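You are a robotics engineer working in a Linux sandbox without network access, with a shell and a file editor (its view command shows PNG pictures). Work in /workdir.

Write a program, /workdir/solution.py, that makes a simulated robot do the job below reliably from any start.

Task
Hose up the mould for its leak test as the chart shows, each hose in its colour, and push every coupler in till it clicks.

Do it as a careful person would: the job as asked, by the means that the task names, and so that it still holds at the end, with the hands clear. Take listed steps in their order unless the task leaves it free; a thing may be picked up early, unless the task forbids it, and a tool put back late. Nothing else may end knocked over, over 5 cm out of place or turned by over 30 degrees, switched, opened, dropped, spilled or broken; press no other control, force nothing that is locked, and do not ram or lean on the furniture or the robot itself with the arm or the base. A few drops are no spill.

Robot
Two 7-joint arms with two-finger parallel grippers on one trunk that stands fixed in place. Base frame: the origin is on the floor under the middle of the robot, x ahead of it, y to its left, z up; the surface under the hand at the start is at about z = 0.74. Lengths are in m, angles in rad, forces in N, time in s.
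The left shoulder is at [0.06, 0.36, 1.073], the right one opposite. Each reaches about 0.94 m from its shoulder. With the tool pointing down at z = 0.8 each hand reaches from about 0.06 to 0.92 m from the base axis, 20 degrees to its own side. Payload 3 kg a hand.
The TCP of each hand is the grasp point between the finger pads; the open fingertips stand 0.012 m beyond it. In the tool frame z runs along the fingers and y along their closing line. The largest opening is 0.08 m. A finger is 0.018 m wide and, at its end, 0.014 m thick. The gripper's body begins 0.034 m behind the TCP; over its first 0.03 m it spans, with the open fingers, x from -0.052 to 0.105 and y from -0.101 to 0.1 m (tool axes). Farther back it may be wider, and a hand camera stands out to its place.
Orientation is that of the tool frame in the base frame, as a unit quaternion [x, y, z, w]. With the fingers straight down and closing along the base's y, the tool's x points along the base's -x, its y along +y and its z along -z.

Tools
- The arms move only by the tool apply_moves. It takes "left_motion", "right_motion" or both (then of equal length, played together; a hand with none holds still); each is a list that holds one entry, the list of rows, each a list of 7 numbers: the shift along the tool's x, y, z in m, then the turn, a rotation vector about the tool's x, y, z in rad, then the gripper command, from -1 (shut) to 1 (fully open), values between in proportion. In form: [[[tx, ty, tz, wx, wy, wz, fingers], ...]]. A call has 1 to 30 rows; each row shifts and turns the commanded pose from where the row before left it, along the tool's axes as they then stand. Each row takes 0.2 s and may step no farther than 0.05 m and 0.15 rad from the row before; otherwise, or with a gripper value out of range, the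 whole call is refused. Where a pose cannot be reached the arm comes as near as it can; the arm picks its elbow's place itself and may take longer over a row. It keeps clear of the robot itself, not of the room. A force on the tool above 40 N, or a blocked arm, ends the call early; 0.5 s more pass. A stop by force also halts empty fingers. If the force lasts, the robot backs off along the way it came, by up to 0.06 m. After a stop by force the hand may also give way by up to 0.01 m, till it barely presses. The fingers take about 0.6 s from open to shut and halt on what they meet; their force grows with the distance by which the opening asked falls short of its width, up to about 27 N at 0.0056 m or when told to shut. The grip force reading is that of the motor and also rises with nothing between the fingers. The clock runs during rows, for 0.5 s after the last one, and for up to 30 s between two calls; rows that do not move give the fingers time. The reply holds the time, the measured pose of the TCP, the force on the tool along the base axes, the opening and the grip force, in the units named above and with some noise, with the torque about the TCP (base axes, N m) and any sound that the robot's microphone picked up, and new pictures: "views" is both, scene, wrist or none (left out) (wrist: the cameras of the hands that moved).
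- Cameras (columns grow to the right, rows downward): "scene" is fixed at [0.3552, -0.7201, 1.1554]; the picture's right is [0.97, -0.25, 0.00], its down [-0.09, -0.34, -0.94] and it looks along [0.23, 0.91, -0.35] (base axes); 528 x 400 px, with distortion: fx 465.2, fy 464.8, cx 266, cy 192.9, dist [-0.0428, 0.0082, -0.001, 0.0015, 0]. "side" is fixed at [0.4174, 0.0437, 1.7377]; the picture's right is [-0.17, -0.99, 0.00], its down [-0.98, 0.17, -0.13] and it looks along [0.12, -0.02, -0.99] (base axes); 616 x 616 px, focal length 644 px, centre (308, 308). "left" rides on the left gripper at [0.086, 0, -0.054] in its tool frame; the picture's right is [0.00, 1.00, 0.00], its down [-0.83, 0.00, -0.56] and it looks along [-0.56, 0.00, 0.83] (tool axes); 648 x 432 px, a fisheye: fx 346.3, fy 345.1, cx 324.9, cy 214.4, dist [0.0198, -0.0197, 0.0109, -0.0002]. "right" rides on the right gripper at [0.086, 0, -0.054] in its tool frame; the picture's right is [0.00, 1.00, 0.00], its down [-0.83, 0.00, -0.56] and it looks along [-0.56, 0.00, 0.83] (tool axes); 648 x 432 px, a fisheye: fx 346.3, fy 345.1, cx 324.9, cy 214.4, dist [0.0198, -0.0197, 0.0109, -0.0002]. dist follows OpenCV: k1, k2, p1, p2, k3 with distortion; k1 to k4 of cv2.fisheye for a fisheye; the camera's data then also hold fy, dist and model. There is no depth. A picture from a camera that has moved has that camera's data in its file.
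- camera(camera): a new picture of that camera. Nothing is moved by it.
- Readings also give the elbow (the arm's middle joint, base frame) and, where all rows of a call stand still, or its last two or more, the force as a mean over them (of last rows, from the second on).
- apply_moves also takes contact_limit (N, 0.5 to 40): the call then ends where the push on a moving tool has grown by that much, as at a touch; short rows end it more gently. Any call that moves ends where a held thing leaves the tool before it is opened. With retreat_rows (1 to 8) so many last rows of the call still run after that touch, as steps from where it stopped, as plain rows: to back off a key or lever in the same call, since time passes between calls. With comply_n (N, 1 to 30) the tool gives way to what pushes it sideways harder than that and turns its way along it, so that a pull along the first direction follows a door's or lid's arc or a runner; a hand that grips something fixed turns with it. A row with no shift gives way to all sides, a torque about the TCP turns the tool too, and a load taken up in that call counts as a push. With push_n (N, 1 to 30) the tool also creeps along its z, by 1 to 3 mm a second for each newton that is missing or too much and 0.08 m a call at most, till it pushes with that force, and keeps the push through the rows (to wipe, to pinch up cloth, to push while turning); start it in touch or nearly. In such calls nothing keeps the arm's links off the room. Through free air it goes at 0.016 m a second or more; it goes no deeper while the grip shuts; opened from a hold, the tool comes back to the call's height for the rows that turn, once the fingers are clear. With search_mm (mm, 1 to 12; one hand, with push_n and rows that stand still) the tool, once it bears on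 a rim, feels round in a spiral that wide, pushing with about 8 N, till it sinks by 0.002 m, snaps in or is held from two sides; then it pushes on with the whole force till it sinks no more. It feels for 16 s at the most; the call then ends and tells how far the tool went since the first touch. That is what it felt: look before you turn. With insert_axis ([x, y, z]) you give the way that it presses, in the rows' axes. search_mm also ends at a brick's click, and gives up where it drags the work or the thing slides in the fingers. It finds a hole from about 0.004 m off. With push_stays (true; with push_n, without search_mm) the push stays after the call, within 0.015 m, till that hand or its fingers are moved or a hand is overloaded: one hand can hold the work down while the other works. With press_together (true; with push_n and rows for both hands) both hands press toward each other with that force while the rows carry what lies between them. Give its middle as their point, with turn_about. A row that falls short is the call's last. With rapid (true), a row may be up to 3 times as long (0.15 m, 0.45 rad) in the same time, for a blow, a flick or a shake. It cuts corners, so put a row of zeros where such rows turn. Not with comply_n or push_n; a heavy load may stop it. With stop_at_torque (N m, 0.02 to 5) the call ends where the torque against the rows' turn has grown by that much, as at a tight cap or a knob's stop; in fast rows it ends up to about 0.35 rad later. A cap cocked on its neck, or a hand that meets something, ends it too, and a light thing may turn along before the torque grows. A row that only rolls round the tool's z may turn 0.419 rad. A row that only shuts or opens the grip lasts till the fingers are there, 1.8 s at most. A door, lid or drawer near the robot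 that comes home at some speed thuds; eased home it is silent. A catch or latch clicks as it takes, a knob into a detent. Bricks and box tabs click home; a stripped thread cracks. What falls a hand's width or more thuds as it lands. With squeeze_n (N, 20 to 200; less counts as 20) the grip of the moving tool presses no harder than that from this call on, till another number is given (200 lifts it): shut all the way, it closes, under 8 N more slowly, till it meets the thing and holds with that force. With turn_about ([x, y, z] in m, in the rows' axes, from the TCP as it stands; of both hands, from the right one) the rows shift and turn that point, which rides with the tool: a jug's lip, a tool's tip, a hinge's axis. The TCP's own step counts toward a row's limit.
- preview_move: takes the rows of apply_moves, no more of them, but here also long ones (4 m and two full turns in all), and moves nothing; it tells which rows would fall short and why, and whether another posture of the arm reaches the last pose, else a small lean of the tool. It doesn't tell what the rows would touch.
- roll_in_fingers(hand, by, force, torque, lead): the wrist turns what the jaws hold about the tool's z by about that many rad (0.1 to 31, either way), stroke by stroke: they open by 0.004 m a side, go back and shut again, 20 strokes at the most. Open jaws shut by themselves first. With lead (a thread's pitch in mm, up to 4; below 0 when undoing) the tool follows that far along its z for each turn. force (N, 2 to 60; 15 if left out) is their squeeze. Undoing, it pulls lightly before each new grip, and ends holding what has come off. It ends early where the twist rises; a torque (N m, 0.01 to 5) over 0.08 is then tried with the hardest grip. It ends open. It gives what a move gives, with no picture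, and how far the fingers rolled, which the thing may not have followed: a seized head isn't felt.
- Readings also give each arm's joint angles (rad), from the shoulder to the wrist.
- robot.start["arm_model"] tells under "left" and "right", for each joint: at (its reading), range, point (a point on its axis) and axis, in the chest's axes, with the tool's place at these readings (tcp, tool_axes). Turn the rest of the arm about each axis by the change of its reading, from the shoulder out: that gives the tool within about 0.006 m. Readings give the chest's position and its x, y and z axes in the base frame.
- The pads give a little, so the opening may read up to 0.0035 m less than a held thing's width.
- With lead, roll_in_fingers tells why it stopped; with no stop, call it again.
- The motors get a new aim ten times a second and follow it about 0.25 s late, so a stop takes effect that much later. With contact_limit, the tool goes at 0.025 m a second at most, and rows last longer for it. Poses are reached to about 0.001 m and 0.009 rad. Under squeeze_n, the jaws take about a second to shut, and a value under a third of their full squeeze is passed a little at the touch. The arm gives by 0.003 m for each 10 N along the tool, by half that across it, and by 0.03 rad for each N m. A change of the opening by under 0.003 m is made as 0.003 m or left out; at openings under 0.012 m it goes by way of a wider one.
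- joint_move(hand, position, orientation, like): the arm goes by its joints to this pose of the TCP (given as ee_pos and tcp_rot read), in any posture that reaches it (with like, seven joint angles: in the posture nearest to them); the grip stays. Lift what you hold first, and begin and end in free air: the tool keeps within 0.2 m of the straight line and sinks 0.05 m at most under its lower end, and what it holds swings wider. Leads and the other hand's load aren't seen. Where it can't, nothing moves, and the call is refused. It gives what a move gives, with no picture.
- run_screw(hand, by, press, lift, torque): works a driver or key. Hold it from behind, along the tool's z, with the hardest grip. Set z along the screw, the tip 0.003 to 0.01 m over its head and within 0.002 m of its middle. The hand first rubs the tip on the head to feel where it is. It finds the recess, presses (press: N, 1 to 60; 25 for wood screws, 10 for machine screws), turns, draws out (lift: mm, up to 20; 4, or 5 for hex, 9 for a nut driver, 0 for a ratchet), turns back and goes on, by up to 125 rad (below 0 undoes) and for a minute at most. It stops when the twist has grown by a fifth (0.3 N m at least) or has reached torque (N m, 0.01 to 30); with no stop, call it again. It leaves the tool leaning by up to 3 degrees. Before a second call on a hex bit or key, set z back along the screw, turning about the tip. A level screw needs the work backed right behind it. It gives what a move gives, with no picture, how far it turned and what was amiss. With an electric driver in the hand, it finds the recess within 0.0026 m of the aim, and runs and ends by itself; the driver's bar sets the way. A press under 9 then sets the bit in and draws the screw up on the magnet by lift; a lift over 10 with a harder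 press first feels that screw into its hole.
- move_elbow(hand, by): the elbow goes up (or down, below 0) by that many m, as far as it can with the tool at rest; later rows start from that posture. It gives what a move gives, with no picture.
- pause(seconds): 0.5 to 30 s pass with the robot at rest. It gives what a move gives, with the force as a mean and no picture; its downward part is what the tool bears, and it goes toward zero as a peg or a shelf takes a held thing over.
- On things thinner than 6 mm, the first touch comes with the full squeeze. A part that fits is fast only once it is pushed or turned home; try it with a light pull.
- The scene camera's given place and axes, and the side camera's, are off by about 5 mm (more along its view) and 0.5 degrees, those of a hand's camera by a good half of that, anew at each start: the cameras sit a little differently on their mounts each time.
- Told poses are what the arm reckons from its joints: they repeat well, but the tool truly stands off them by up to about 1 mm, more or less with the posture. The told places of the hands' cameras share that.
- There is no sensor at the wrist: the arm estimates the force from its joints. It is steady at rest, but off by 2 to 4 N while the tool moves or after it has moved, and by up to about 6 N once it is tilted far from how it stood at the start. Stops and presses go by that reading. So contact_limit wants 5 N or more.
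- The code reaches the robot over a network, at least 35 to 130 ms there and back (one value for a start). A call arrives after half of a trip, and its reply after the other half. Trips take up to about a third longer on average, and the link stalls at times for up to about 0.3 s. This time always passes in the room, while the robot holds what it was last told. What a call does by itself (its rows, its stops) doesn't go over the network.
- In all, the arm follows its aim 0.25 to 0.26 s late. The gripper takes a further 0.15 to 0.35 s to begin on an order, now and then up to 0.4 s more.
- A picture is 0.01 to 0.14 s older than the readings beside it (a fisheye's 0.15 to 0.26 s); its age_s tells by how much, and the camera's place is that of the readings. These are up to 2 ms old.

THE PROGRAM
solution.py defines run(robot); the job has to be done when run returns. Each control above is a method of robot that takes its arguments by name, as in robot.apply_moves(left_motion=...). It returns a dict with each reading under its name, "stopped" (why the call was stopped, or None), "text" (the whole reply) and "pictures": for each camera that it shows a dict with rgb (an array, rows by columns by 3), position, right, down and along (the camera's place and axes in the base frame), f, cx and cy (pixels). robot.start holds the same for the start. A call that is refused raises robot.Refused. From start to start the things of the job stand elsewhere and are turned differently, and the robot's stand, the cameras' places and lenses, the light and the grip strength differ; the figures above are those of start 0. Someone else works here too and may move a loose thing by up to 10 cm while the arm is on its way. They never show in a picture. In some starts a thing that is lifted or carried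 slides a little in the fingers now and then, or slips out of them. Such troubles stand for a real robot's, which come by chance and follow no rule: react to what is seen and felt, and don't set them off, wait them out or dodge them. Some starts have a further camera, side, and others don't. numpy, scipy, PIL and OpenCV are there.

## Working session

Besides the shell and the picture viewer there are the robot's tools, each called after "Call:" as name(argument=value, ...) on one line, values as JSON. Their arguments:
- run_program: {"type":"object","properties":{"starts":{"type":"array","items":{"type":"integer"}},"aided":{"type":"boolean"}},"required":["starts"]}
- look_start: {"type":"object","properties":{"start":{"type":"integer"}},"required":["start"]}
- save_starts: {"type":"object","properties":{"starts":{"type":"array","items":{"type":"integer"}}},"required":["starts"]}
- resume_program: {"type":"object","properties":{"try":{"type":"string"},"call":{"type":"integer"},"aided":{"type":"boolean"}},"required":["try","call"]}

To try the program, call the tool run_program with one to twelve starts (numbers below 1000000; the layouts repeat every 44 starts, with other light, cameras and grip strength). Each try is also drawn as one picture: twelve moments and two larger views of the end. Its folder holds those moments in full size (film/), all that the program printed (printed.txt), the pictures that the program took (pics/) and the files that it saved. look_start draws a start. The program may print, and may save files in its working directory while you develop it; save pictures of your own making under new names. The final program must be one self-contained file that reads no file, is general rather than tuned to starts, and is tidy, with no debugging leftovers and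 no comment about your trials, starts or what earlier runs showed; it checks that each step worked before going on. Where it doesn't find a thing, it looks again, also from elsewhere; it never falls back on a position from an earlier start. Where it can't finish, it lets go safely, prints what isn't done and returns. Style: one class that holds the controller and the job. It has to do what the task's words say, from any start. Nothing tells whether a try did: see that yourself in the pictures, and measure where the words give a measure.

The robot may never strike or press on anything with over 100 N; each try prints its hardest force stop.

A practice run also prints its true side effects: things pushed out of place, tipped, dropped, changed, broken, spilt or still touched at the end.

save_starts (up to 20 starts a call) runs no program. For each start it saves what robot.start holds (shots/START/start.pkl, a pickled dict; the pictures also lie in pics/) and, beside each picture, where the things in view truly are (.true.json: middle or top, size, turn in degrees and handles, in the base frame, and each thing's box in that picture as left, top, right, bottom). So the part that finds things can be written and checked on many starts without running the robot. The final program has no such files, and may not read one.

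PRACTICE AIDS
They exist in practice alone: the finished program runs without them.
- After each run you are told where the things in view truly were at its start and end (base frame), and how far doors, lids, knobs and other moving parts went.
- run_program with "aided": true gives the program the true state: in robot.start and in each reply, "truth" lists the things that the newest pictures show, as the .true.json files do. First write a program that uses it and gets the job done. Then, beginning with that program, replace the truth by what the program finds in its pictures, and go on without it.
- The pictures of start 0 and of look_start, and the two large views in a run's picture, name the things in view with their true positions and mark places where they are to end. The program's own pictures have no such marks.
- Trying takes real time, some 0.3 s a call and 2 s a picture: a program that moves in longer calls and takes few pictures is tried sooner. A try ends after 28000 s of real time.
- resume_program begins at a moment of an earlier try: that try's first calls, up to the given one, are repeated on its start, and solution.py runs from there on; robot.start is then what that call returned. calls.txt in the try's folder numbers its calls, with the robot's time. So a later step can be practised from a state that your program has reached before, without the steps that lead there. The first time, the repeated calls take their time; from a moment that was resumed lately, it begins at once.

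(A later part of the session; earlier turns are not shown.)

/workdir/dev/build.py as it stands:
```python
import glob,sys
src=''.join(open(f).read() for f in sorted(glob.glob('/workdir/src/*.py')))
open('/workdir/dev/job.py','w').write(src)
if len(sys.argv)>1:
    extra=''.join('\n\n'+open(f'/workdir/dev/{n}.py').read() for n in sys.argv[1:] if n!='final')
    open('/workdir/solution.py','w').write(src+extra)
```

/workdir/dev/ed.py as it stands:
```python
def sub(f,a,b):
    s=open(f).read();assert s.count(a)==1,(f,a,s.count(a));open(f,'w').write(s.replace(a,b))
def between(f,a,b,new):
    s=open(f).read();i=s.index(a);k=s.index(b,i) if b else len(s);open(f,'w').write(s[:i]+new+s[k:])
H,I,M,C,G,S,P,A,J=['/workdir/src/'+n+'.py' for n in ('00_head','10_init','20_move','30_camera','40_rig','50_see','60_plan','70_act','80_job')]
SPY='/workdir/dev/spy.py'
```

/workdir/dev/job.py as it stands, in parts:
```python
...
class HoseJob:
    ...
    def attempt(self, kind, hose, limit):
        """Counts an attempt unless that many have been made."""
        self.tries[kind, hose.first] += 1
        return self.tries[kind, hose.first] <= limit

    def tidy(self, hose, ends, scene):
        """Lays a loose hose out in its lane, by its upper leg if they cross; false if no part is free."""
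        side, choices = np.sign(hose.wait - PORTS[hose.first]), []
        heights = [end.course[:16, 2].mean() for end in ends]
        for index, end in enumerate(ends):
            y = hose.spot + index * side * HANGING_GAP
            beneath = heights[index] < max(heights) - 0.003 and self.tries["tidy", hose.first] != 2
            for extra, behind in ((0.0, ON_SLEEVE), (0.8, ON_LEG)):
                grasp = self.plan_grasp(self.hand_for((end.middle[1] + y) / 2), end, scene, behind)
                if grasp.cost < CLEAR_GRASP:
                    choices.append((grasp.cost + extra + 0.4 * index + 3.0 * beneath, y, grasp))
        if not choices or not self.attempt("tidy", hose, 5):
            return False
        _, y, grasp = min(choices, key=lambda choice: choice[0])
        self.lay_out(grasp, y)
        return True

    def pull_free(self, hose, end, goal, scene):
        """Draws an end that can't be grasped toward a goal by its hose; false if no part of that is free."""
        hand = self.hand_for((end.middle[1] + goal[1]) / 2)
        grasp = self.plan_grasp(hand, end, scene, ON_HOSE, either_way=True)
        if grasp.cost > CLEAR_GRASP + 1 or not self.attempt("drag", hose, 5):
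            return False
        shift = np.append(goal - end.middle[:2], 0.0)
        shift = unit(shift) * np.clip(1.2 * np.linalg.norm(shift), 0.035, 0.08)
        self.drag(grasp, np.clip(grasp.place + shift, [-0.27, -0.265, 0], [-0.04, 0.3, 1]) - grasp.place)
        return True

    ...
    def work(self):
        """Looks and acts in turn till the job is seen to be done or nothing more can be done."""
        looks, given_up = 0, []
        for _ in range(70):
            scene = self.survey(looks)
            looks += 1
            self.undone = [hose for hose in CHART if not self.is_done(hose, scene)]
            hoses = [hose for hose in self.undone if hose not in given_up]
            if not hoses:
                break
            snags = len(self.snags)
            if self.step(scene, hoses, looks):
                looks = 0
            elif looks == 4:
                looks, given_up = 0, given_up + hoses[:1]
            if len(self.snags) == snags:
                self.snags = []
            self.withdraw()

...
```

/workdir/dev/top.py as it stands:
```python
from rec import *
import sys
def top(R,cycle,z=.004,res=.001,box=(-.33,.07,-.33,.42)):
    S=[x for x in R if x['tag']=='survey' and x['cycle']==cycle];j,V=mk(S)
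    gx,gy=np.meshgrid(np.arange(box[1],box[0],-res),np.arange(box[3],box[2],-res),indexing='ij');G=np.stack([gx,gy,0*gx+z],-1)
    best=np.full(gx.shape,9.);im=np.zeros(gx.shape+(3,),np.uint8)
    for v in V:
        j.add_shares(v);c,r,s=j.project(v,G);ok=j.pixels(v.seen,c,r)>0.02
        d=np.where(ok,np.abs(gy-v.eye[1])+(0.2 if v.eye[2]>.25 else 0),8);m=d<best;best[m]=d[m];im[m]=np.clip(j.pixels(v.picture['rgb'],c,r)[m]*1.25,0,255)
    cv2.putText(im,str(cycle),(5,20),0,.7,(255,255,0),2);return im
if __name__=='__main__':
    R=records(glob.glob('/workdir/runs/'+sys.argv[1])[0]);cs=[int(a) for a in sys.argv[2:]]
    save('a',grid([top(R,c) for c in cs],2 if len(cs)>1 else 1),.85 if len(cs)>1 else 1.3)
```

```bash
cd /workdir/dev && awk '/ACT 11 /,/SURVEY 12 /' ../runs/024_start66/log.txt | cut -c1-150; awk '/ACT 13 /,/SURVEY 14 /' ../runs/024_start64/log.txt | cut -c1-150; grep -B4 -A4 thud ../runs/024_start61/log.txt | cut -c1-190; python3 top.py '024_start72' 4 5 6 7 8 9
```

```text
ACT 11 plug cost 0.00 l red(-90,250,8 y-1 p-0 s0.87) b9 at[-98.7 249.9  16.5] yaw-1 tilt20 open30 slant0 OUT 1
    239 t=574 take l [-123.8  250.1   86.8] F [-0.3  0.3  0.3] w29.6   
  there True [ 0.9 -0.1  0. ] 0.58
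    240 t=578 take l [-98.5 250.1  17. ] F [ 0.9 -1.   2.3] w29.6   
    241 t=579 take l [-98.5 250.1  17.1] F [ 0.9 -1.   2.3] w14.8   
    242 t=585 swing l [-20.4  80.8 331.9] F [-0.9  0.7 -1.2] w14.8   
    243 t=589 swing l [-75.2  80.9  76.1] F [ 0.4 -2.6  0.5] w14.8   
    244 t=592 insert l [-48.8  30.9  51.9] F [-0.6 -0.8 -1.5] w14.6   
    245 t=593 insert l [-35.9  30.   51.7] F [-2.5 -1.4  0.1] w14.6 TOUCH  
    246 t=600 push_home l [-30.2  29.8  47.7] F [-1.4 -1.2 -1.7] w14.6 SANK  
    247 t=602 push_home l [-29.8  29.4  47.3] F [-23.3   5.8   2.3] w14.6   
    248 t=604 push_home l [-26.9  29.4  49.9] F [-21.7   5.8   2.8] w14.6   
    249 t=606 push_home l [-26.9  29.6  49.2] F [-23.2   7.8   4.2] w14.6   
    250 t=607 push_home l [-24.5  29.6  51.1] F [-23.9   7.7   2.7] w14.6   
    251 t=609 push_home l [-24.3  29.3  50.7] F [-21.2   6.1   3.4] w14.6   
    252 t=611 push_home l [-24.1  30.3  50.5] F [-22.4   4.9   3.7] w14.6   
    253 t=613 push_home l [-23.6  29.8  49.9] F [-24.1   6.8   5.9] w14.6   
    254 t=614 push_home l [-23.1  28.8  50.8] F [-23.5   6.9   5.1] w14.6   
    255 t=616 push_home l [-22.3  30.5  50.4] F [-17.5   5.4   3.8] w14.6   
    256 t=618 push_home l [-16.   30.4  52. ] F [-23.3   7.4   5.5] w14.6  snap 
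    257 t=619 push_home l [-16.   30.4  52. ] F [-14.6   5.3   4.3] w14.3   
    258 t=620 let_go l [-15.9  30.5  52.1] F [-1.2 -0.1 -0.3] w26.5   
    259 t=622 let_go l [-28.7  31.1 119.2] F [ 0.   0.9 -1. ] w26.5   
SURVEY 12 call 270 t=644 10 F=OUT 2[-10 -10 s0.74 0.70 m0.56] | E=D[-12 -10 s0.57 0.57 m0.15] | C=IN 2[-10 -10 s0.72 0.67 m0.52] | red@OUT 1(-11,30,42
ACT 13 plug cost 0.03 l red(-90,251,9 y-1 p-0 s0.86) b9 at[-98.7 250.9  16.5] yaw-1 tilt20 open30 slant0 OUT 1
    276 t=695 take l [-124.3  252.3   87. ] F [-0.9  0.5  0.7] w29.6   
  there True [0.1 0.1 0. ] 0.58
    277 t=700 take l [-99.6 250.9  16.8] F [-0.8  1.1  1.6] w29.6   
    278 t=701 take l [-99.6 250.9  16.9] F [-0.5  0.8  2. ] w14.8   
    279 t=707 swing l [-21.4  79.8 330.8] F [-0.9  1.8 -0.6] w14.4   
    280 t=711 swing l [-75.5  80.1  75.9] F [-1.   0.  -1.3] w14.4   
    281 t=714 insert l [-49.3  30.4  50.9] F [ 0.3  1.8 -0.4] w14.4   
    282 t=715 insert l [-37.4  30.   50.3] F [-1.1  1.4 -1.3] w14.4 TOUCH  
    283 t=723 push_home l [-31.1  30.6  47.3] F [ 0.   0.6 -0.6] w14.4 SANK  
    284 t=724 push_home l [-30.8  30.4  47.3] F [-23.    5.7   5.7] w14.4   
    285 t=726 push_home l [-27.7  30.4  49.8] F [-21.8   3.9   4.7] w14.4   
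    286 t=728 push_home l [-27.4  30.4  49.3] F [-21.6   5.1   6.4] w14.4   
    287 t=730 push_home l [-22.   30.5  51. ] F [-13.    2.4   3.1] w14.4   
    288 t=732 push_home l [-20.9  29.6  50.2] F [-24.8   6.2   8. ] w14.4  snap 
    289 t=733 push_home l [-21.   29.5  50.1] F [-14.1   4.4   5.6] w14.4   
    290 t=734 let_go l [-21.1  29.6  50.3] F [-0.9  0.9  0.1] w26.1   
    291 t=736 let_go l [-36.   29.2 116.7] F [-0.4  0.1 -0.3] w26.1   
SURVEY 14 call 302 t=758 10 F=OUT 2[-12 -11 s0.72 0.72 m0.54] | E=D[-10 -11 s0.53 0.55 m0.08] | C=IN 2[-10 -10 s0.69 0.67 m0.50] | red@OUT 1(-11,30,42
    218 t=551 take l [-135.6  159.3   86.8] F [ 1.3 -2.3 -0.6] w30.0   
  there True [1.7 0.4 0. ] 0.56
    219 t=555 take l [-109.4  162.4   16.6] F [ 0.4 -1.5  1. ] w30.0   
    220 t=556 take l [-109.4  162.4   16.5] F [ 0.5 -1.5  1. ] w14.8   
    221 t=559 swing l [-93.9 167.9 149.6] F [ 0.1 -1.6 -1.7] w0.0 STOP:stopped in row 12 (left hand): the held thing left the tool; the commanded pose is now the measured one thud 
  FAILED swing
    222 t=560 let_go l [-93.9 168.  149.7] F [ 0.3 -1.8 -2. ] w25.8   
    223 t=562 let_go l [-117.2  167.7  214.8] F [ 1.1 -1.7 -0.9] w25.8   
SURVEY 11 call 234 t=584 10 F=OUT 2[-10 -10 s0.64 0.67 m0.54] | E=D[-11 -12 s0.54 0.60 m0.15] | C=IN 2[-10 -10 s0.67 0.64 m0.51] | blu(-106,124,8 y-7 p0 s0.85)~blu(-102,179,8 y-2 p0 s0.85)m0
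```

View /workdir/tmp/a.png

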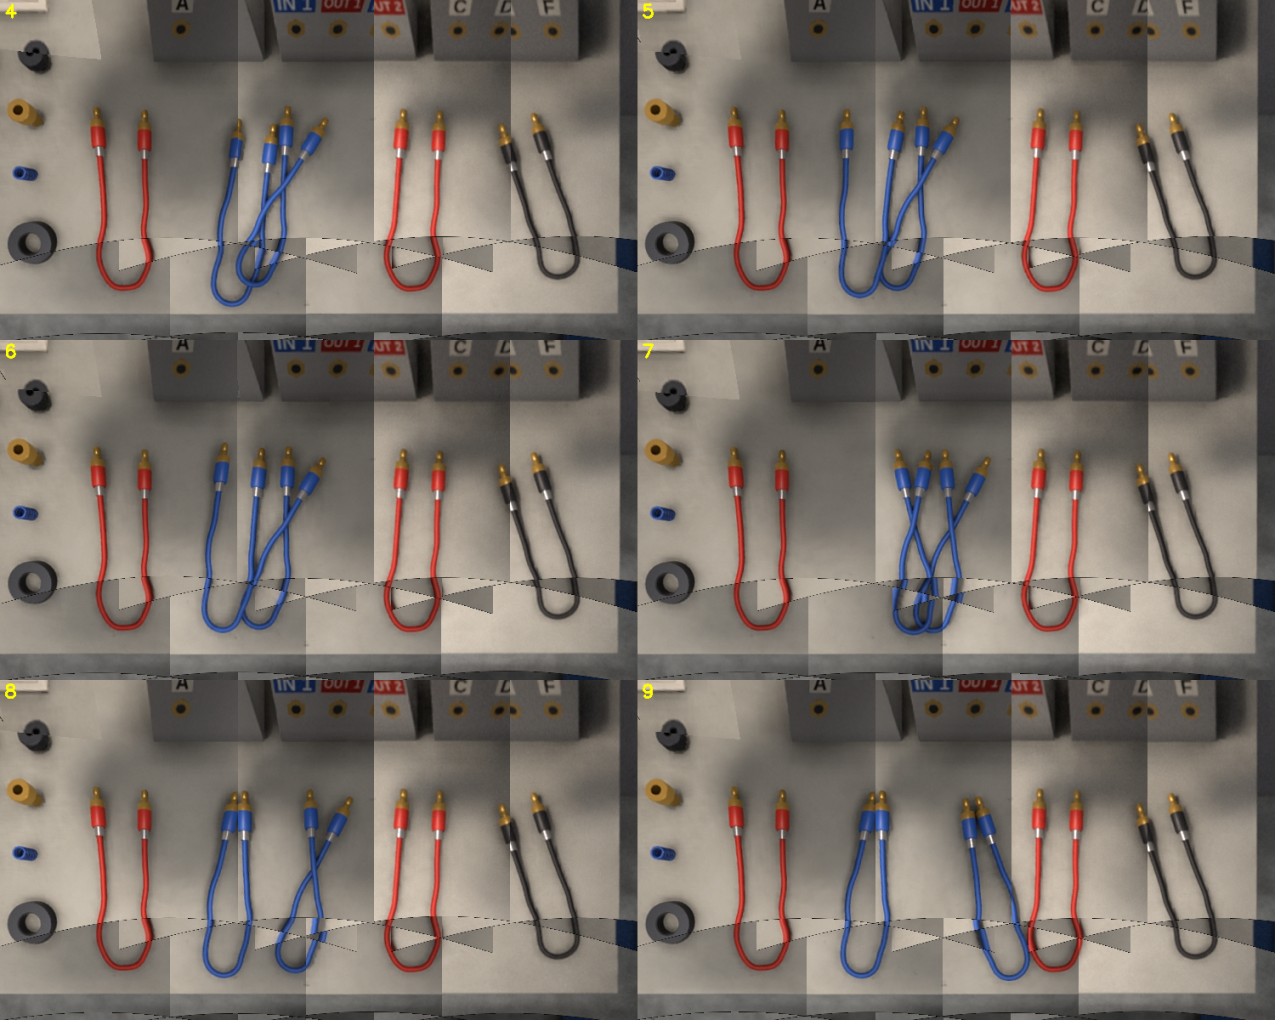

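```bash
cd /workdir/dev && python3 - <<'E'
from ed import *
sub(J,'self.attempt("tidy", hose, 5)','self.attempt("tidy", hose, 7)')
sub(J,'self.attempt("drag", hose, 5)','self.attempt("drag", hose, 6)')
sub(J,'range(70)','range(80)')
E
python3 build.py spy
```

```text
(no output)
```

Call:
run_program(starts=[73,74,76,77,78,80,82,83,85,87])

```text
start 73: the program ran to its end; ended at 832 s after 327 calls; force stops 0; side effects: none; picture: runs/025_start73/film.png
truly, at the start (base frame, m): blue hose middle [0.498, 0.069, 0.751]; blue coupler middle [0.594, 0.025, 0.749], turned 72.0 degrees; blue coupler middle [0.57, -0.011, 0.748], turned 36.0 degrees; blue hose middle [0.424, 0.095, 0.748]; blue coupler middle [0.534, 0.116, 0.748], turned -90.0 degrees; blue coupler middle [0.532, 0.08, 0.749], turned -86.0 degrees; red hose middle [0.452, 0.18, 0.744]; red coupler middle [0.535, 0.253, 0.748], turned -60.0 degrees; red coupler middle [0.556, 0.217, 0.748], turned -60.0 degrees; red hose middle [0.461, -0.09, 0.744]; red coupler middle [0.571, -0.074, 0.748], turned -93.0 degrees; red coupler middle [0.569, -0.116, 0.748], turned -92.0 degrees; black hose middle [0.451, -0.232, 0.744]; black coupler middle [0.535, -0.178, 0.748], turned -70.0 degrees; black coupler middle [0.55, -0.218, 0.748], turned -69.0 degrees; hose chart middle [0.806, 0.042, 0.883], turned -89.0 degrees
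truly, at the end (base frame, m): blue hose middle [0.521, -0.062, 0.776]; blue coupler middle [0.628, -0.115, 0.782], turned 90.0 degrees; blue coupler middle [0.628, -0.01, 0.782], turned 90.0 degrees; blue hose middle [0.524, 0.14, 0.773]; blue coupler middle [0.628, 0.07, 0.782], turned 90.0 degrees; blue coupler middle [0.628, 0.21, 0.782], turned 91.0 degrees; red hose middle [0.521, 0.085, 0.773]; red coupler middle [0.628, 0.14, 0.782], turned -90.0 degrees; red coupler middle [0.628, 0.03, 0.782], turned -90.0 degrees; red hose middle [0.529, -0.143, 0.772]; red coupler middle [0.628, -0.05, 0.782], turned -89.0 degrees; red coupler middle [0.628, -0.235, 0.782], turned -90.0 degrees; black hose middle [0.531, -0.174, 0.769]; black coupler middle [0.628, -0.155, 0.782], turned -90.0 degrees; black coupler middle [0.628, -0.195, 0.782], turned -90.0 degrees; knurled nut middle [0.638, 0.44, 0.748], turned 90.0 degrees

start 74: the program ran to its end; ended at 692 s after 285 calls; force stops 0; side effects: none; picture: runs/025_start74/film.png
truly, at the start (base frame, m): blue hose middle [0.467, 0.093, 0.744]; blue coupler middle [0.578, 0.089, 0.748], turned -103.0 degrees; blue coupler middle [0.569, 0.048, 0.748], turned -103.0 degrees; blue hose middle [0.517, 0.212, 0.75]; blue coupler middle [0.624, 0.176, 0.748], turned -121.0 degrees; blue coupler middle [0.592, 0.127, 0.748], turned -128.0 degrees; red hose middle [0.509, 0.241, 0.746]; red coupler middle [0.589, 0.32, 0.748], turned -56.0 degrees; red coupler middle [0.612, 0.279, 0.749], turned -59.0 degrees; red hose middle [0.519, 0.003, 0.744]; red coupler middle [0.625, -0.03, 0.748], turned -118.0 degrees; red coupler middle [0.605, -0.067, 0.748], turned -118.0 degrees; black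 hose middle [0.5, -0.165, 0.744]; black coupler middle [0.599, -0.177, 0.748], turned -109.0 degrees; black coupler middle [0.585, -0.217, 0.748], turned -109.0 degrees; locating ring middle [0.475, 0.43, 0.745], turned -90.0 degrees
truly, at the end (base frame, m): blue hose middle [0.571, -0.014, 0.77]; blue coupler middle [0.678, 0.04, 0.782], turned -90.0 degrees; blue coupler middle [0.678, -0.065, 0.782], turned -90.0 degrees; blue hose middle [0.574, 0.19, 0.767]; blue coupler middle [0.678, 0.26, 0.782], turned -89.0 degrees; blue coupler middle [0.678, 0.12, 0.782], turned -90.0 degrees; red hose middle [0.571, 0.135, 0.769]; red coupler middle [0.678, 0.19, 0.782], turned -90.0 degrees; red coupler middle [0.678, 0.08, 0.782], turned -90.0 degrees; red hose middle [0.579, -0.092, 0.77]; red coupler middle [0.678, 0.0, 0.782], turned -89.0 degrees; red coupler middle [0.678, -0.184, 0.782], turned -91.0 degrees; black hose middle [0.582, -0.124, 0.767]; black coupler middle [0.678, -0.105, 0.782], turned -90.0 degrees; black coupler middle [0.678, -0.145, 0.782], turned -90.0 degrees; guide bush middle [0.62, 0.43, 0.753], turned -90.0 degrees

start 76: the program ran to its end; ended at 874 s after 357 calls; force stops 0; side effects: none; picture: runs/025_start76/film.png
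truly, at the start (base frame, m): blue hose middle [0.421, 0.035, 0.749]; blue coupler middle [0.527, 0.017, 0.748], turned 88.0 degrees; blue coupler middle [0.52, -0.005, 0.75], turned 59.0 degrees; blue hose middle [0.515, 0.089, 0.744]; blue coupler middle [0.62, 0.124, 0.748], turned -82.0 degrees; blue coupler middle [0.625, 0.095, 0.748], turned -76.0 degrees; red hose middle [0.467, 0.232, 0.744]; red coupler middle [0.577, 0.244, 0.748], turned -95.0 degrees; red coupler middle [0.574, 0.202, 0.748], turned -95.0 degrees; red hose middle [0.477, -0.126, 0.744]; red coupler middle [0.575, -0.075, 0.748], turned -73.0 degrees; red coupler middle [0.587, -0.115, 0.748], turned -73.0 degrees; black hose middle [0.471, -0.199, 0.744]; black coupler middle [0.565, -0.165, 0.748], turned -82.0 degrees; black coupler middle [0.571, -0.206, 0.748], turned -82.0 degrees; guide bush middle [0.62, 0.38, 0.753], turned -90.0 degrees
truly, at the end (base frame, m): blue hose middle [0.571, -0.062, 0.775]; blue coupler middle [0.678, -0.115, 0.781], turned 90.0 degrees; blue coupler middle [0.678, -0.01, 0.782], turned 90.0 degrees; blue hose middle [0.574, 0.14, 0.767]; blue coupler middle [0.678, 0.21, 0.782], turned -89.0 degrees; blue coupler middle [0.678, 0.07, 0.782], turned -90.0 degrees; red hose middle [0.571, 0.085, 0.77]; red coupler middle [0.678, 0.14, 0.782], turned -90.0 degrees; red coupler middle [0.678, 0.03, 0.782], turned -90.0 degrees; red hose middle [0.579, -0.143, 0.772]; red coupler middle [0.678, -0.05, 0.782], turned -89.0 degrees; red coupler middle [0.678, -0.235, 0.782], turned -91.0 degrees; black hose middle [0.582, -0.174, 0.769]; black coupler middle [0.678, -0.155, 0.782], turned -90.0 degrees; black coupler middle [0.678, -0.195, 0.782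], turned -90.0 degrees; guide bush middle [0.62, 0.44, 0.753], turned -90.0 degrees

start 77: the program ran to its end; ended at 793 s after 320 calls; force stops 0; side effects: none; picture: runs/025_start77/film.png
truly, at the start (base frame, m): blue hose middle [0.492, -0.175, 0.754]; blue coupler middle [0.598, -0.156, 0.749], turned 108.0 degrees; blue coupler middle [0.598, -0.179, 0.749], turned 80.0 degrees; blue hose middle [0.493, -0.049, 0.744]; blue coupler middle [0.564, 0.043, 0.748], turned -50.0 degrees; blue coupler middle [0.606, -0.026, 0.748], turned -65.0 degrees; red hose middle [0.492, 0.108, 0.744]; red coupler middle [0.603, 0.111, 0.748], turned -99.0 degrees; red coupler middle [0.597, 0.07, 0.748], turned -99.0 degrees; red hose middle [0.477, -0.198, 0.744]; red coupler middle [0.587, -0.214, 0.748], turned -109.0 degrees; red coupler middle [0.573, -0.253, 0.748], turned -109.0 degrees; black hose middle [0.511, -0.312, 0.744]; black coupler middle [0.61, -0.322, 0.748], turned -108.0 degrees; black coupler middle [0.597, -0.362, 0.748], turned -108.0 degrees; guide bush middle [0.62, 0.28, 0.753], turned -90.0 degrees
truly, at the end (base frame, m): blue hose middle [0.571, -0.162, 0.775]; blue coupler middle [0.678, -0.215, 0.782], turned 90.0 degrees; blue coupler middle [0.678, -0.11, 0.782], turned 90.0 degrees; blue hose middle [0.574, 0.041, 0.768]; blue coupler middle [0.678, 0.11, 0.782], turned -90.0 degrees; blue coupler middle [0.678, -0.03, 0.782], turned -90.0 degrees; red hose middle [0.571, -0.015, 0.771]; red coupler middle [0.678, 0.04, 0.782], turned -90.0 degrees; red coupler middle [0.678, -0.07, 0.782], turned -90.0 degrees; red hose middle [0.579, -0.243, 0.772]; red coupler middle [0.678, -0.15, 0.782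], turned -89.0 degrees; red coupler middle [0.678, -0.335, 0.782], turned -91.0 degrees; black hose middle [0.582, -0.273, 0.769]; black coupler middle [0.678, -0.255, 0.782], turned -90.0 degrees; black coupler middle [0.678, -0.295, 0.782], turned -90.0 degrees; mould leaflet middle [0.844, 0.475, 0.873], turned -90.0 degrees

start 78: the program ran to its end; ended at 801 s after 322 calls; force stops 0; side effects: none; picture: runs/025_start78/film.png
truly, at the start (base frame, m): blue hose middle [0.514, -0.055, 0.744]; blue coupler middle [0.62, -0.019, 0.748], turned -82.0 degrees; blue coupler middle [0.625, -0.061, 0.748], turned -82.0 degrees; blue hose middle [0.57, 0.037, 0.744]; blue coupler middle [0.663, 0.099, 0.748], turned -67.0 degrees; blue coupler middle [0.679, 0.06, 0.748], turned -67.0 degrees; red hose middle [0.532, 0.152, 0.744]; red coupler middle [0.632, 0.2, 0.748], turned -75.0 degrees; red coupler middle [0.643, 0.159, 0.748], turned -75.0 degrees; red hose middle [0.565, -0.209, 0.746]; red coupler middle [0.66, -0.151, 0.748], turned -69.0 degrees; red coupler middle [0.67, -0.179, 0.748], turned -63.0 degrees; black hose middle [0.511, -0.246, 0.745]; black coupler middle [0.609, -0.23, 0.749], turned -94.0 degrees; black coupler middle [0.609, -0.272, 0.748], turned -93.0 degrees; guide bush middle [0.67, 0.33, 0.753], turned -90.0 degrees
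truly, at the end (base frame, m): blue hose middle [0.621, -0.113, 0.77]; blue coupler middle [0.728, -0.06, 0.782], turned -90.0 degrees; blue coupler middle [0.728, -0.165, 0.782], turned -90.0 degrees; blue hose middle [0.624, 0.09, 0.767]; blue coupler middle [0.728, 0.16, 0.782], turned -89.0 degrees; blue coupler middle [0.728, 0.021, 0.782], turned -91.0 degrees; red hose middle [0.621, 0.035, 0.77]; red coupler middle [0.728, 0.09, 0.782], turned -90.0 degrees; red coupler middle [0.728, -0.02, 0.782], turned -90.0 degrees; red hose middle [0.628, -0.192, 0.77]; red coupler middle [0.728, -0.1, 0.782], turned -89.0 degrees; red coupler middle [0.727, -0.284, 0.782], turned -92.0 degrees; black hose middle [0.632, -0.223, 0.767]; black coupler middle [0.728, -0.205, 0.782], turned -90.0 degrees; black coupler middle [0.728, -0.245, 0.782], turned -90.0 degrees; guide bush middle [0.67, 0.39, 0.753], turned -90.0 degrees

start 80: the program ran to its end; ended at 786 s after 320 calls; force stops 0; side effects: none; picture: runs/025_start80/film.png
truly, at the start (base frame, m): blue hose middle [0.565, -0.2, 0.754]; blue coupler middle [0.657, -0.143, 0.749], turned 130.0 degrees; blue coupler middle [0.665, -0.165, 0.748], turned 101.0 degrees; blue hose middle [0.552, -0.073, 0.744]; blue coupler middle [0.634, 0.003, 0.748], turned -57.0 degrees; blue coupler middle [0.654, -0.03, 0.748], turned -56.0 degrees; red hose middle [0.567, 0.131, 0.744]; red coupler middle [0.674, 0.16, 0.748], turned -85.0 degrees; red coupler middle [0.677, 0.119, 0.748], turned -85.0 degrees; red hose middle [0.567, -0.209, 0.744]; red coupler middle [0.675, -0.185, 0.748], turned -88.0 degrees; red coupler middle [0.677, -0.227, 0.748], turned -88.0 degrees; black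 hose middle [0.51, -0.27, 0.744]; black coupler middle [0.61, -0.272, 0.748], turned -103.0 degrees; black coupler middle [0.6, -0.313, 0.748], turned -103.0 degrees; locating ring middle [0.525, 0.28, 0.745], turned -90.0 degrees
truly, at the end (base frame, m): blue hose middle [0.62, -0.161, 0.776]; blue coupler middle [0.727, -0.215, 0.781], turned 90.0 degrees; blue coupler middle [0.728, -0.11, 0.782], turned 90.0 degrees; blue hose middle [0.624, 0.04, 0.767]; blue coupler middle [0.728, 0.11, 0.782], turned -90.0 degrees; blue coupler middle [0.728, -0.03, 0.782], turned -90.0 degrees; red hose middle [0.621, -0.015, 0.77]; red coupler middle [0.728, 0.04, 0.782], turned -90.0 degrees; red coupler middle [0.728, -0.07, 0.782], turned -90.0 degrees; red hose middle [0.628, -0.243, 0.771]; red coupler middle [0.728, -0.15, 0.782], turned -88.0 degrees; red coupler middle [0.728, -0.334, 0.782], turned -91.0 degrees; black hose middle [0.632, -0.274, 0.768]; black coupler middle [0.728, -0.255, 0.782], turned -90.0 degrees; black coupler middle [0.728, -0.295, 0.782], turned -90.0 degrees; sprue bush middle [0.598, 0.445, 0.759], turned -90.0 degrees

start 82: the program ran to its end; ended at 926 s after 374 calls; force stops 0; side effects: none; picture: runs/025_start82/film.png
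truly, at the start (base frame, m): blue hose middle [0.55, -0.043, 0.744]; blue coupler middle [0.66, -0.062, 0.748], turned -111.0 degrees; blue coupler middle [0.645, -0.102, 0.748], turned -111.0 degrees; blue hose middle [0.546, 0.034, 0.744]; blue coupler middle [0.656, 0.051, 0.748], turned -92.0 degrees; blue coupler middle [0.654, 0.009, 0.748], turned -92.0 degrees; red hose middle [0.554, 0.113, 0.744]; red coupler middle [0.664, 0.131, 0.748], turned -92.0 degrees; red coupler middle [0.663, 0.089, 0.748], turned -91.0 degrees; red hose middle [0.511, -0.225, 0.748]; red coupler middle [0.613, -0.181, 0.748], turned -78.0 degrees; red coupler middle [0.623, -0.222, 0.748], turned -77.0 degrees; black hose middle [0.502, -0.261, 0.747]; black coupler middle [0.595, -0.293, 0.749], turned -120.0 degrees; black coupler middle [0.58, -0.321, 0.748], turned -116.0 degrees; locating ring middle [0.525, 0.28, 0.745], turned -90.0 degrees
truly, at the end (base frame, m): blue hose middle [0.621, -0.163, 0.769]; blue coupler middle [0.728, -0.11, 0.782], turned -90.0 degrees; blue coupler middle [0.728, -0.215, 0.782], turned -90.0 degrees; blue hose middle [0.624, 0.04, 0.767]; blue coupler middle [0.728, 0.11, 0.782], turned -89.0 degrees; blue coupler middle [0.728, -0.03, 0.782], turned -91.0 degrees; red hose middle [0.621, -0.015, 0.769]; red coupler middle [0.728, 0.04, 0.782], turned -90.0 degrees; red coupler middle [0.728, -0.07, 0.782], turned -90.0 degrees; red hose middle [0.629, -0.243, 0.769]; red coupler middle [0.728, -0.15, 0.782], turned -89.0 degrees; red coupler middle [0.728, -0.335, 0.782], turned -91.0 degrees; black hose middle [0.631, -0.275, 0.781]; black coupler middle [0.728, -0.295, 0.782], turned 90.0 degrees; black coupler middle [0.728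, -0.255, 0.782], turned 90.0 degrees; sprue bush middle [0.598, 0.445, 0.759], turned -90.0 degrees

start 83: the program ran to its end; ended at 1002 s after 397 calls; force stops 0; side effects: none; picture: runs/025_start83/film.png
truly, at the start (base frame, m): blue hose middle [0.645, -0.032, 0.747]; blue coupler middle [0.754, -0.047, 0.749], turned -109.0 degrees; blue coupler middle [0.746, -0.078, 0.748], turned -104.0 degrees; blue hose middle [0.623, 0.019, 0.747]; blue coupler middle [0.729, 0.054, 0.748], turned -82.0 degrees; blue coupler middle [0.734, 0.015, 0.748], turned -82.0 degrees; red hose middle [0.613, 0.119, 0.744]; red coupler middle [0.707, 0.179, 0.748], turned -68.0 degrees; red coupler middle [0.723, 0.14, 0.748], turned -68.0 degrees; red hose middle [0.622, -0.217, 0.749]; red coupler middle [0.708, -0.146, 0.748], turned -60.0 degrees; red coupler middle [0.726, -0.182, 0.748], turned -59.0 degrees; black hose middle [0.576, -0.278, 0.746]; black coupler middle [0.674, -0.258, 0.749], turned -91.0 degrees; black coupler middle [0.673, -0.303, 0.748], turned -92.0 degrees; locating ring middle [0.575, 0.33, 0.745], turned -90.0 degrees
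truly, at the end (base frame, m): blue hose middle [0.67, -0.115, 0.774]; blue coupler middle [0.778, -0.06, 0.782], turned -89.0 degrees; blue coupler middle [0.778, -0.165, 0.782], turned -90.0 degrees; blue hose middle [0.674, 0.09, 0.767]; blue coupler middle [0.778, 0.16, 0.782], turned -90.0 degrees; blue coupler middle [0.778, 0.02, 0.782], turned -90.0 degrees; red hose middle [0.671, 0.035, 0.77]; red coupler middle [0.778, 0.09, 0.782], turned -90.0 degrees; red coupler middle [0.778, -0.02, 0.782], turned -90.0 degrees; red hose middle [0.678, -0.193, 0.776]; red coupler middle [0.778, -0.285, 0.782], turned 89.0 degrees; red coupler middle [0.778, -0.101, 0.782], turned 91.0 degrees; black hose middle [0.681, -0.225, 0.771]; black coupler middle [0.778, -0.205, 0.782], turned -90.0 degrees; black coupler middle [0.778, -0.245, 0.782], turned -90.0 degrees; sprue bush middle [0.648, 0.495, 0.759], turned -90.0 degrees

start 85: the program ran to its end; ended at 768 s after 311 calls; force stops 0; side effects: none; picture: runs/025_start85/film.png
truly, at the start (base frame, m): blue hose middle [0.434, 0.06, 0.749]; blue coupler middle [0.537, 0.018, 0.748], turned -124.0 degrees; blue coupler middle [0.509, -0.023, 0.748], turned -127.0 degrees; blue hose middle [0.401, 0.085, 0.745]; blue coupler middle [0.506, 0.121, 0.748], turned -82.0 degrees; blue coupler middle [0.51, 0.089, 0.749], turned -77.0 degrees; red hose middle [0.471, 0.207, 0.744]; red coupler middle [0.577, 0.239, 0.748], turned -84.0 degrees; red coupler middle [0.582, 0.197, 0.748], turned -84.0 degrees; red hose middle [0.476, -0.045, 0.744]; red coupler middle [0.584, -0.071, 0.748], turned -113.0 degrees; red coupler middle [0.567, -0.109, 0.748], turned -115.0 degrees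; black hose middle [0.5, -0.287, 0.744]; black coupler middle [0.584, -0.233, 0.748], turned -70.0 degrees; black coupler middle [0.599, -0.273, 0.748], turned -69.0 degrees; guide bush middle [0.57, 0.38, 0.753], turned -90.0 degrees
truly, at the end (base frame, m): blue hose middle [0.521, -0.064, 0.77]; blue coupler middle [0.628, -0.01, 0.782], turned -90.0 degrees; blue coupler middle [0.628, -0.115, 0.782], turned -90.0 degrees; blue hose middle [0.524, 0.14, 0.767]; blue coupler middle [0.628, 0.21, 0.782], turned -89.0 degrees; blue coupler middle [0.628, 0.07, 0.782], turned -90.0 degrees; red hose middle [0.521, 0.085, 0.769]; red coupler middle [0.628, 0.14, 0.782], turned -90.0 degrees; red coupler middle [0.628, 0.03, 0.782], turned -90.0 degrees; red hose middle [0.529, -0.142, 0.77]; red coupler middle [0.628, -0.05, 0.782], turned -89.0 degrees; red coupler middle [0.628, -0.234, 0.782], turned -91.0 degrees; black hose middle [0.532, -0.174, 0.767]; black coupler middle [0.628, -0.155, 0.782], turned -90.0 degrees; black coupler middle [0.628, -0.195, 0.782], turned -90.0 degrees; knurled nut middle [0.638, 0.44, 0.748], turned 90.0 degrees

start 87: the program ran to its end; ended at 930 s after 381 calls; force stops 0; side effects: none; picture: runs/025_start87/film.png
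truly, at the start (base frame, m): blue hose middle [0.416, 0.098, 0.744]; blue coupler middle [0.527, 0.087, 0.748], turned -108.0 degrees; blue coupler middle [0.516, 0.047, 0.748], turned -106.0 degrees; blue hose middle [0.436, 0.196, 0.744]; blue coupler middle [0.547, 0.202, 0.748], turned -98.0 degrees; blue coupler middle [0.541, 0.16, 0.748], turned -98.0 degrees; red hose middle [0.436, 0.282, 0.744]; red coupler middle [0.547, 0.287, 0.748], turned -98.0 degrees; red coupler middle [0.541, 0.245, 0.748], turned -98.0 degrees; red hose middle [0.482, 0.051, 0.746]; red coupler middle [0.591, 0.028, 0.748], turned -114.0 degrees; red coupler middle [0.572, -0.014, 0.748], turned -115.0 degrees; black hose middle [0.406, -0.164, 0.744]; black coupler middle [0.503, -0.14, 0.748], turned -88.0 degrees; black coupler middle [0.504, -0.182, 0.748], turned -88.0 degrees; guide bush middle [0.57, 0.43, 0.753], turned -90.0 degrees
truly, at the end (base frame, m): blue hose middle [0.52, -0.015, 0.78]; blue coupler middle [0.628, 0.04, 0.782], turned -90.0 degrees; blue coupler middle [0.628, -0.065, 0.782], turned -90.0 degrees; blue hose middle [0.524, 0.189, 0.767]; blue coupler middle [0.628, 0.26, 0.782], turned -89.0 degrees; blue coupler middle [0.628, 0.12, 0.782], turned -90.0 degrees; red hose middle [0.521, 0.135, 0.77]; red coupler middle [0.628, 0.19, 0.782], turned -90.0 degrees; red coupler middle [0.628, 0.08, 0.782], turned -90.0 degrees; red hose middle [0.528, -0.092, 0.772]; red coupler middle [0.628, 0.0, 0.782], turned -89.0 degrees; red coupler middle [0.628, -0.184, 0.782], turned -91.0 degrees; black hose middle [0.532, -0.123, 0.768]; black coupler middle [0.628, -0.105, 0.782], turned -90.0 degrees; black coupler middle [0.628, -0.145, 0.782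], turned -90.0 degrees; knurled nut middle [0.638, 0.425, 0.748], turned 90.0 degrees
```

```bash
cd /workdir/dev; python3 sum.py '025_*'
```

```text
73: jj l1rj l2bhj l3bh l4bh D'' E'' F'j OUT2''j C'' IN2' A''j IN1''j OUT1'j B''j  => t=832 cycles 15 []
74:  l1rj l2b D''j E'' F''j OUT2' C'' IN2'' A''j IN1''j OUT1'' B''j  => t=692 cycles 13 []
76: j l1r l2bh l3bh l4r D'' E''j F'j OUT2''j C'' IN2'' A*stop*!s A*stop*!s A''j IN1' OUT1'' B''  => t=874 cycles 17 []
77: j l1rj l2b l3bh l4r D''j E' F'j OUT2'j C'' IN2' A'' IN1' OUT1' B''j  => t=793 cycles 15 []
78:  l1r l2b l3b l4rh*thud*j D'' E' F''j OUT2'j C'' IN2''j A'' IN1'' OUT1' B''j  => t=801 cycles 15 []
80: j l1r l2b l3bh l4r D'' E'j F'' OUT2'j C' IN2' A'' IN1'' OUT1''' B''  => t=786 cycles 15 []
82: j l1r l2r l3khj D*stop*!s D'''' E' F'''j OUT2'j C*stop*!s l10b C' IN2' A*stop*!s A'' IN1' OUT1'' B''j  => t=926 cycles 18 []
83:  l1r l2b l3bh l4r l5khj l6b D' E' l9rh F' OUT2''j l12bh C' IN2'j A'' IN1' OUT1'' B''  => t=1002 cycles 19 []
85: j l1rj l2b l3k D'' E'j F''j OUT2'j C''j IN2''j A''j IN1'j OUT1'''''j B'''  => t=768 cycles 14 []
87: jj l1r l2bhj l3r l4bhj D''j E' F'j OUT2'j C' IN2''''''''''''''!p'''''''''''''!p'''!p!i IN2' A''j IN1''j OUT1''j B''  => t=930 cycles 16 []
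```

```bash
cd /workdir/dev && awk '/SURVEY 10 /,/SURVEY 12 /' ../runs/025_start87/log.txt | cut -c1-200 | awk 'NR<=26 || NR>=44' | cut -c1-175; grep -B5 -A3 thud ../runs/025_start78/log.txt | cut -c1-170; python3 top.py '025_start87' 9 10 11 12
```

```text
SURVEY 10 call 217 t=556 10 F=OUT 2[-12 -10 s0.74 0.70 m0.56] | E=D[-12 -11 s0.57 0.58 m0.11] | blu@C(-10,-115,42 y0 p0 s0.73)~blu(-80,17,9 y50 p0 s0.82)m0.56 | blu(-98,108,8 
  plan cost 0.17 l blu(-80,17,9 y50 p0 s0.82) b12 at[-87.3   7.4  16.5] yaw42 tilt20 open30 slant0 
ACT 10 plug cost 0.17 l blu(-80,17,9 y50 p0 s0.82) b12 at[-87.3   7.4  16.5] yaw42 tilt20 open30 slant0 IN 2
    218 t=564 take l [-105.9   -9.7   86.3] F [ 0.8  0.4 -0.2] w29.5   
  there True [ 0.7 -0.8  0. ] 0.57
    219 t=568 take l [-87.2   7.2  17.3] F [ 2.  -1.   1.4] w29.5   
    220 t=569 take l [-87.3   7.   17.4] F [ 2.  -0.2  1.1] w14.5   
    221 t=571 plug l [-101.6   -5.3   69. ] F [ 2.4 -0.4 -1.8] w14.3   
    222 t=574 insert l [-50.9 -10.4  51.1] F [1.3 0.1 1. ] w14.3   
    223 t=576 insert l [-39.   -9.8  49.8] F [-0.2 -2.   0.3] w14.4 TOUCH  
    224 t=583 push_home l [-33.6 -10.5  43.5] F [ 0.  -1.6 -1. ] w14.4 SANK  
    225 t=585 push_home l [-31.2 -10.4  40.4] F [-20.8   2.6  -0.9] w14.4   
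    226 t=586 push_home l [-28.3 -10.5  44.1] F [-22.    2.4  -2.8] w14.4   
    227 t=588 push_home l [-27.6 -10.4  42.9] F [-23.4   3.   -3. ] w14.4   
    228 t=590 push_home l [-26.4 -10.4  43.8] F [-22.7   4.3  -4.1] w14.4   
    229 t=592 push_home l [-26.4 -11.3  43.4] F [-22.1   4.9  -4.6] w14.4   
    230 t=594 push_home l [-26.2  -9.5  43.4] F [-21.8   0.5  -4.1] w14.5   
    231 t=595 push_home l [-26.  -10.2  42. ] F [-23.3   1.9  -2.2] w14.4   
    232 t=597 push_home l [-25.6 -10.8  42.3] F [-23.1   3.9  -4.5] w14.4   
    233 t=599 push_home l [-25.6  -9.6  42.2] F [-22.8   3.   -4.8] w14.4   
    234 t=601 push_home l [-25.1  -9.4  44.1] F [-24.2   3.2  -3.2] w14.4   
    235 t=602 push_home l [-25. -11.  44.] F [-22.6   4.9  -3.4] w14.4   
    236 t=604 push_home l [-24.5 -10.2  45. ] F [-23.2   3.9  -3.8] w14.4   
    237 t=605 push_home l [-24.5 -10.2  45.1] F [-14.8   0.9  -6.2] w14.4   
  FAILED push_home
    238 t=608 insert l [-44.1 -10.5  55.7] F [ 1.9 -1.2 -0.4] w14.4   
    255 t=637 push_home l [-19.7 -11.   45.5] F [-21.2   0.9   6.1] w14.7   
    256 t=638 push_home l [-18.9 -11.5  46.3] F [-20.6   2.2   3.4] w14.7   
    257 t=639 push_home l [-19.  -11.2  47.5] F [-15.8   2.    3.4] w14.7   
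  FAILED push_home
    258 t=641 insert l [-44.3  -8.6  51.1] F [ 3.  -0.9  2.3] w14.7   
  FAILED insert
    259 t=643 put_down l [-92.1  16.1  74.1] F [ 3.4 -0.8 -1.6] w14.7   
    260 t=645 put_down l [-91.4  16.   46.6] F [ 4.3 -1.1  4.2] w14.7 TOUCH  
    261 t=647 let_go l [-91.3  15.8  46.5] F [ 1.3 -1.6 -0.6] w25.6   
    262 t=648 let_go l [-116.    16.2  110.7] F [ 2.1 -0.8  0.4] w25.6   
SURVEY 11 call 273 t=672 10 F=OUT 2[-11 -11 s0.69 0.71 m0.57] | E=D[-13 -12 s0.55 0.60 m0.12] | blu@C(-10,-115,42 y0 p0 s0.71)~blu(-61,8,11 y33 p9 s0.83)m0.55 | blu(-98,109,8 
  plan cost 0.11 l blu(-61,8,11 y33 p9 s0.83) b9 at[-68.3   3.7  17. ] yaw33 tilt19 open30 slant0 
ACT 11 plug cost 0.11 l blu(-61,8,11 y33 p9 s0.83) b9 at[-68.3   3.7  17. ] yaw33 tilt19 open30 slant0 IN 2
    274 t=680 take l [-89.7 -10.   86.5] F [ 1.4 -0.3  0.6] w30.4   
  there True [-0.5  0.1  0. ] 0.62
    275 t=685 take l [-68.2   3.9  17.9] F [ 2.1 -1.3  2.3] w30.4   
    276 t=686 take l [-68.2   3.9  17.9] F [ 2.3 -1.3  2.3] w14.7   
    277 t=688 plug l [-83.7  -6.4  69.2] F [ 3.5  0.4 -0.9] w14.7   
    278 t=691 insert l [-46.7  -9.6  50.6] F [ 2.2 -0.5  0.1] w14.7   
    279 t=692 insert l [-32.7 -10.4  50.3] F [ 1.3 -0.7 -0. ] w14.5 TOUCH  
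    280 t=696 push_home l [-18.2 -10.4  50.6] F [ 0.6 -0.3  0.8] w14.5 SANK snap 
    281 t=698 let_go l [-18.3 -10.3  50.6] F [ 0.6 -0.2  0.7] w25.6   
    282 t=699 let_go l [-29.8 -11.1 119.2] F [ 3.2 -0.7  0.2] w25.6   
SURVEY 12 call 293 t=723 10 F=OUT 2[-11 -10 s0.75 0.72 m0.55] | E=D[-12 -12 s0.58 0.60 m0.11] | C=IN 2[-10 -11 s0.73 0.65 m0.50] | blu(-98,109,8 y-8 p-0 s0.83)~blu(-92,150,8 y
  plan cost 0.11 r red(-80,-101,8 y21 p-0 s0.90) b41 at[-118.3 -115.3   15.5] yaw18 tilt20 open21 slant0 
ACT 4 lay_out cost 0.11 r red(-70,-129,8 y28 p0 s0.90) b41 at[-110.  -149.5   15.5] yaw26 tilt20 open21 slant0 -0.095
    90 t=235 take r [-131.3 -161.3   85.9] F [-1.6  0.5 -0.4] w20.8   
    91 t=239 take r [-110.2 -149.2   15.4] F [-0.4 -1.4  2.8] w20.8   
    92 t=240 take r [-110.2 -149.2   15.5] F [-0.6 -1.7  2.9] w5.9   
    93 t=247 swing r [-59.4 -35.9 264.9] F [ 0.1 -0.9 -0.3] w5.9  thud 
    94 t=250 swing r [-107.8  -35.5   73.6] F [-1.2 -1.2  1.3] w5.9   
    95 t=251 put_down r [-130.3  -35.3   76. ] F [2.2 0.2 0.3] w5.9   
    96 t=255 put_down r [-130.6  -95.2   16.8] F [1.1 1.7 1.1] w5.9   
```

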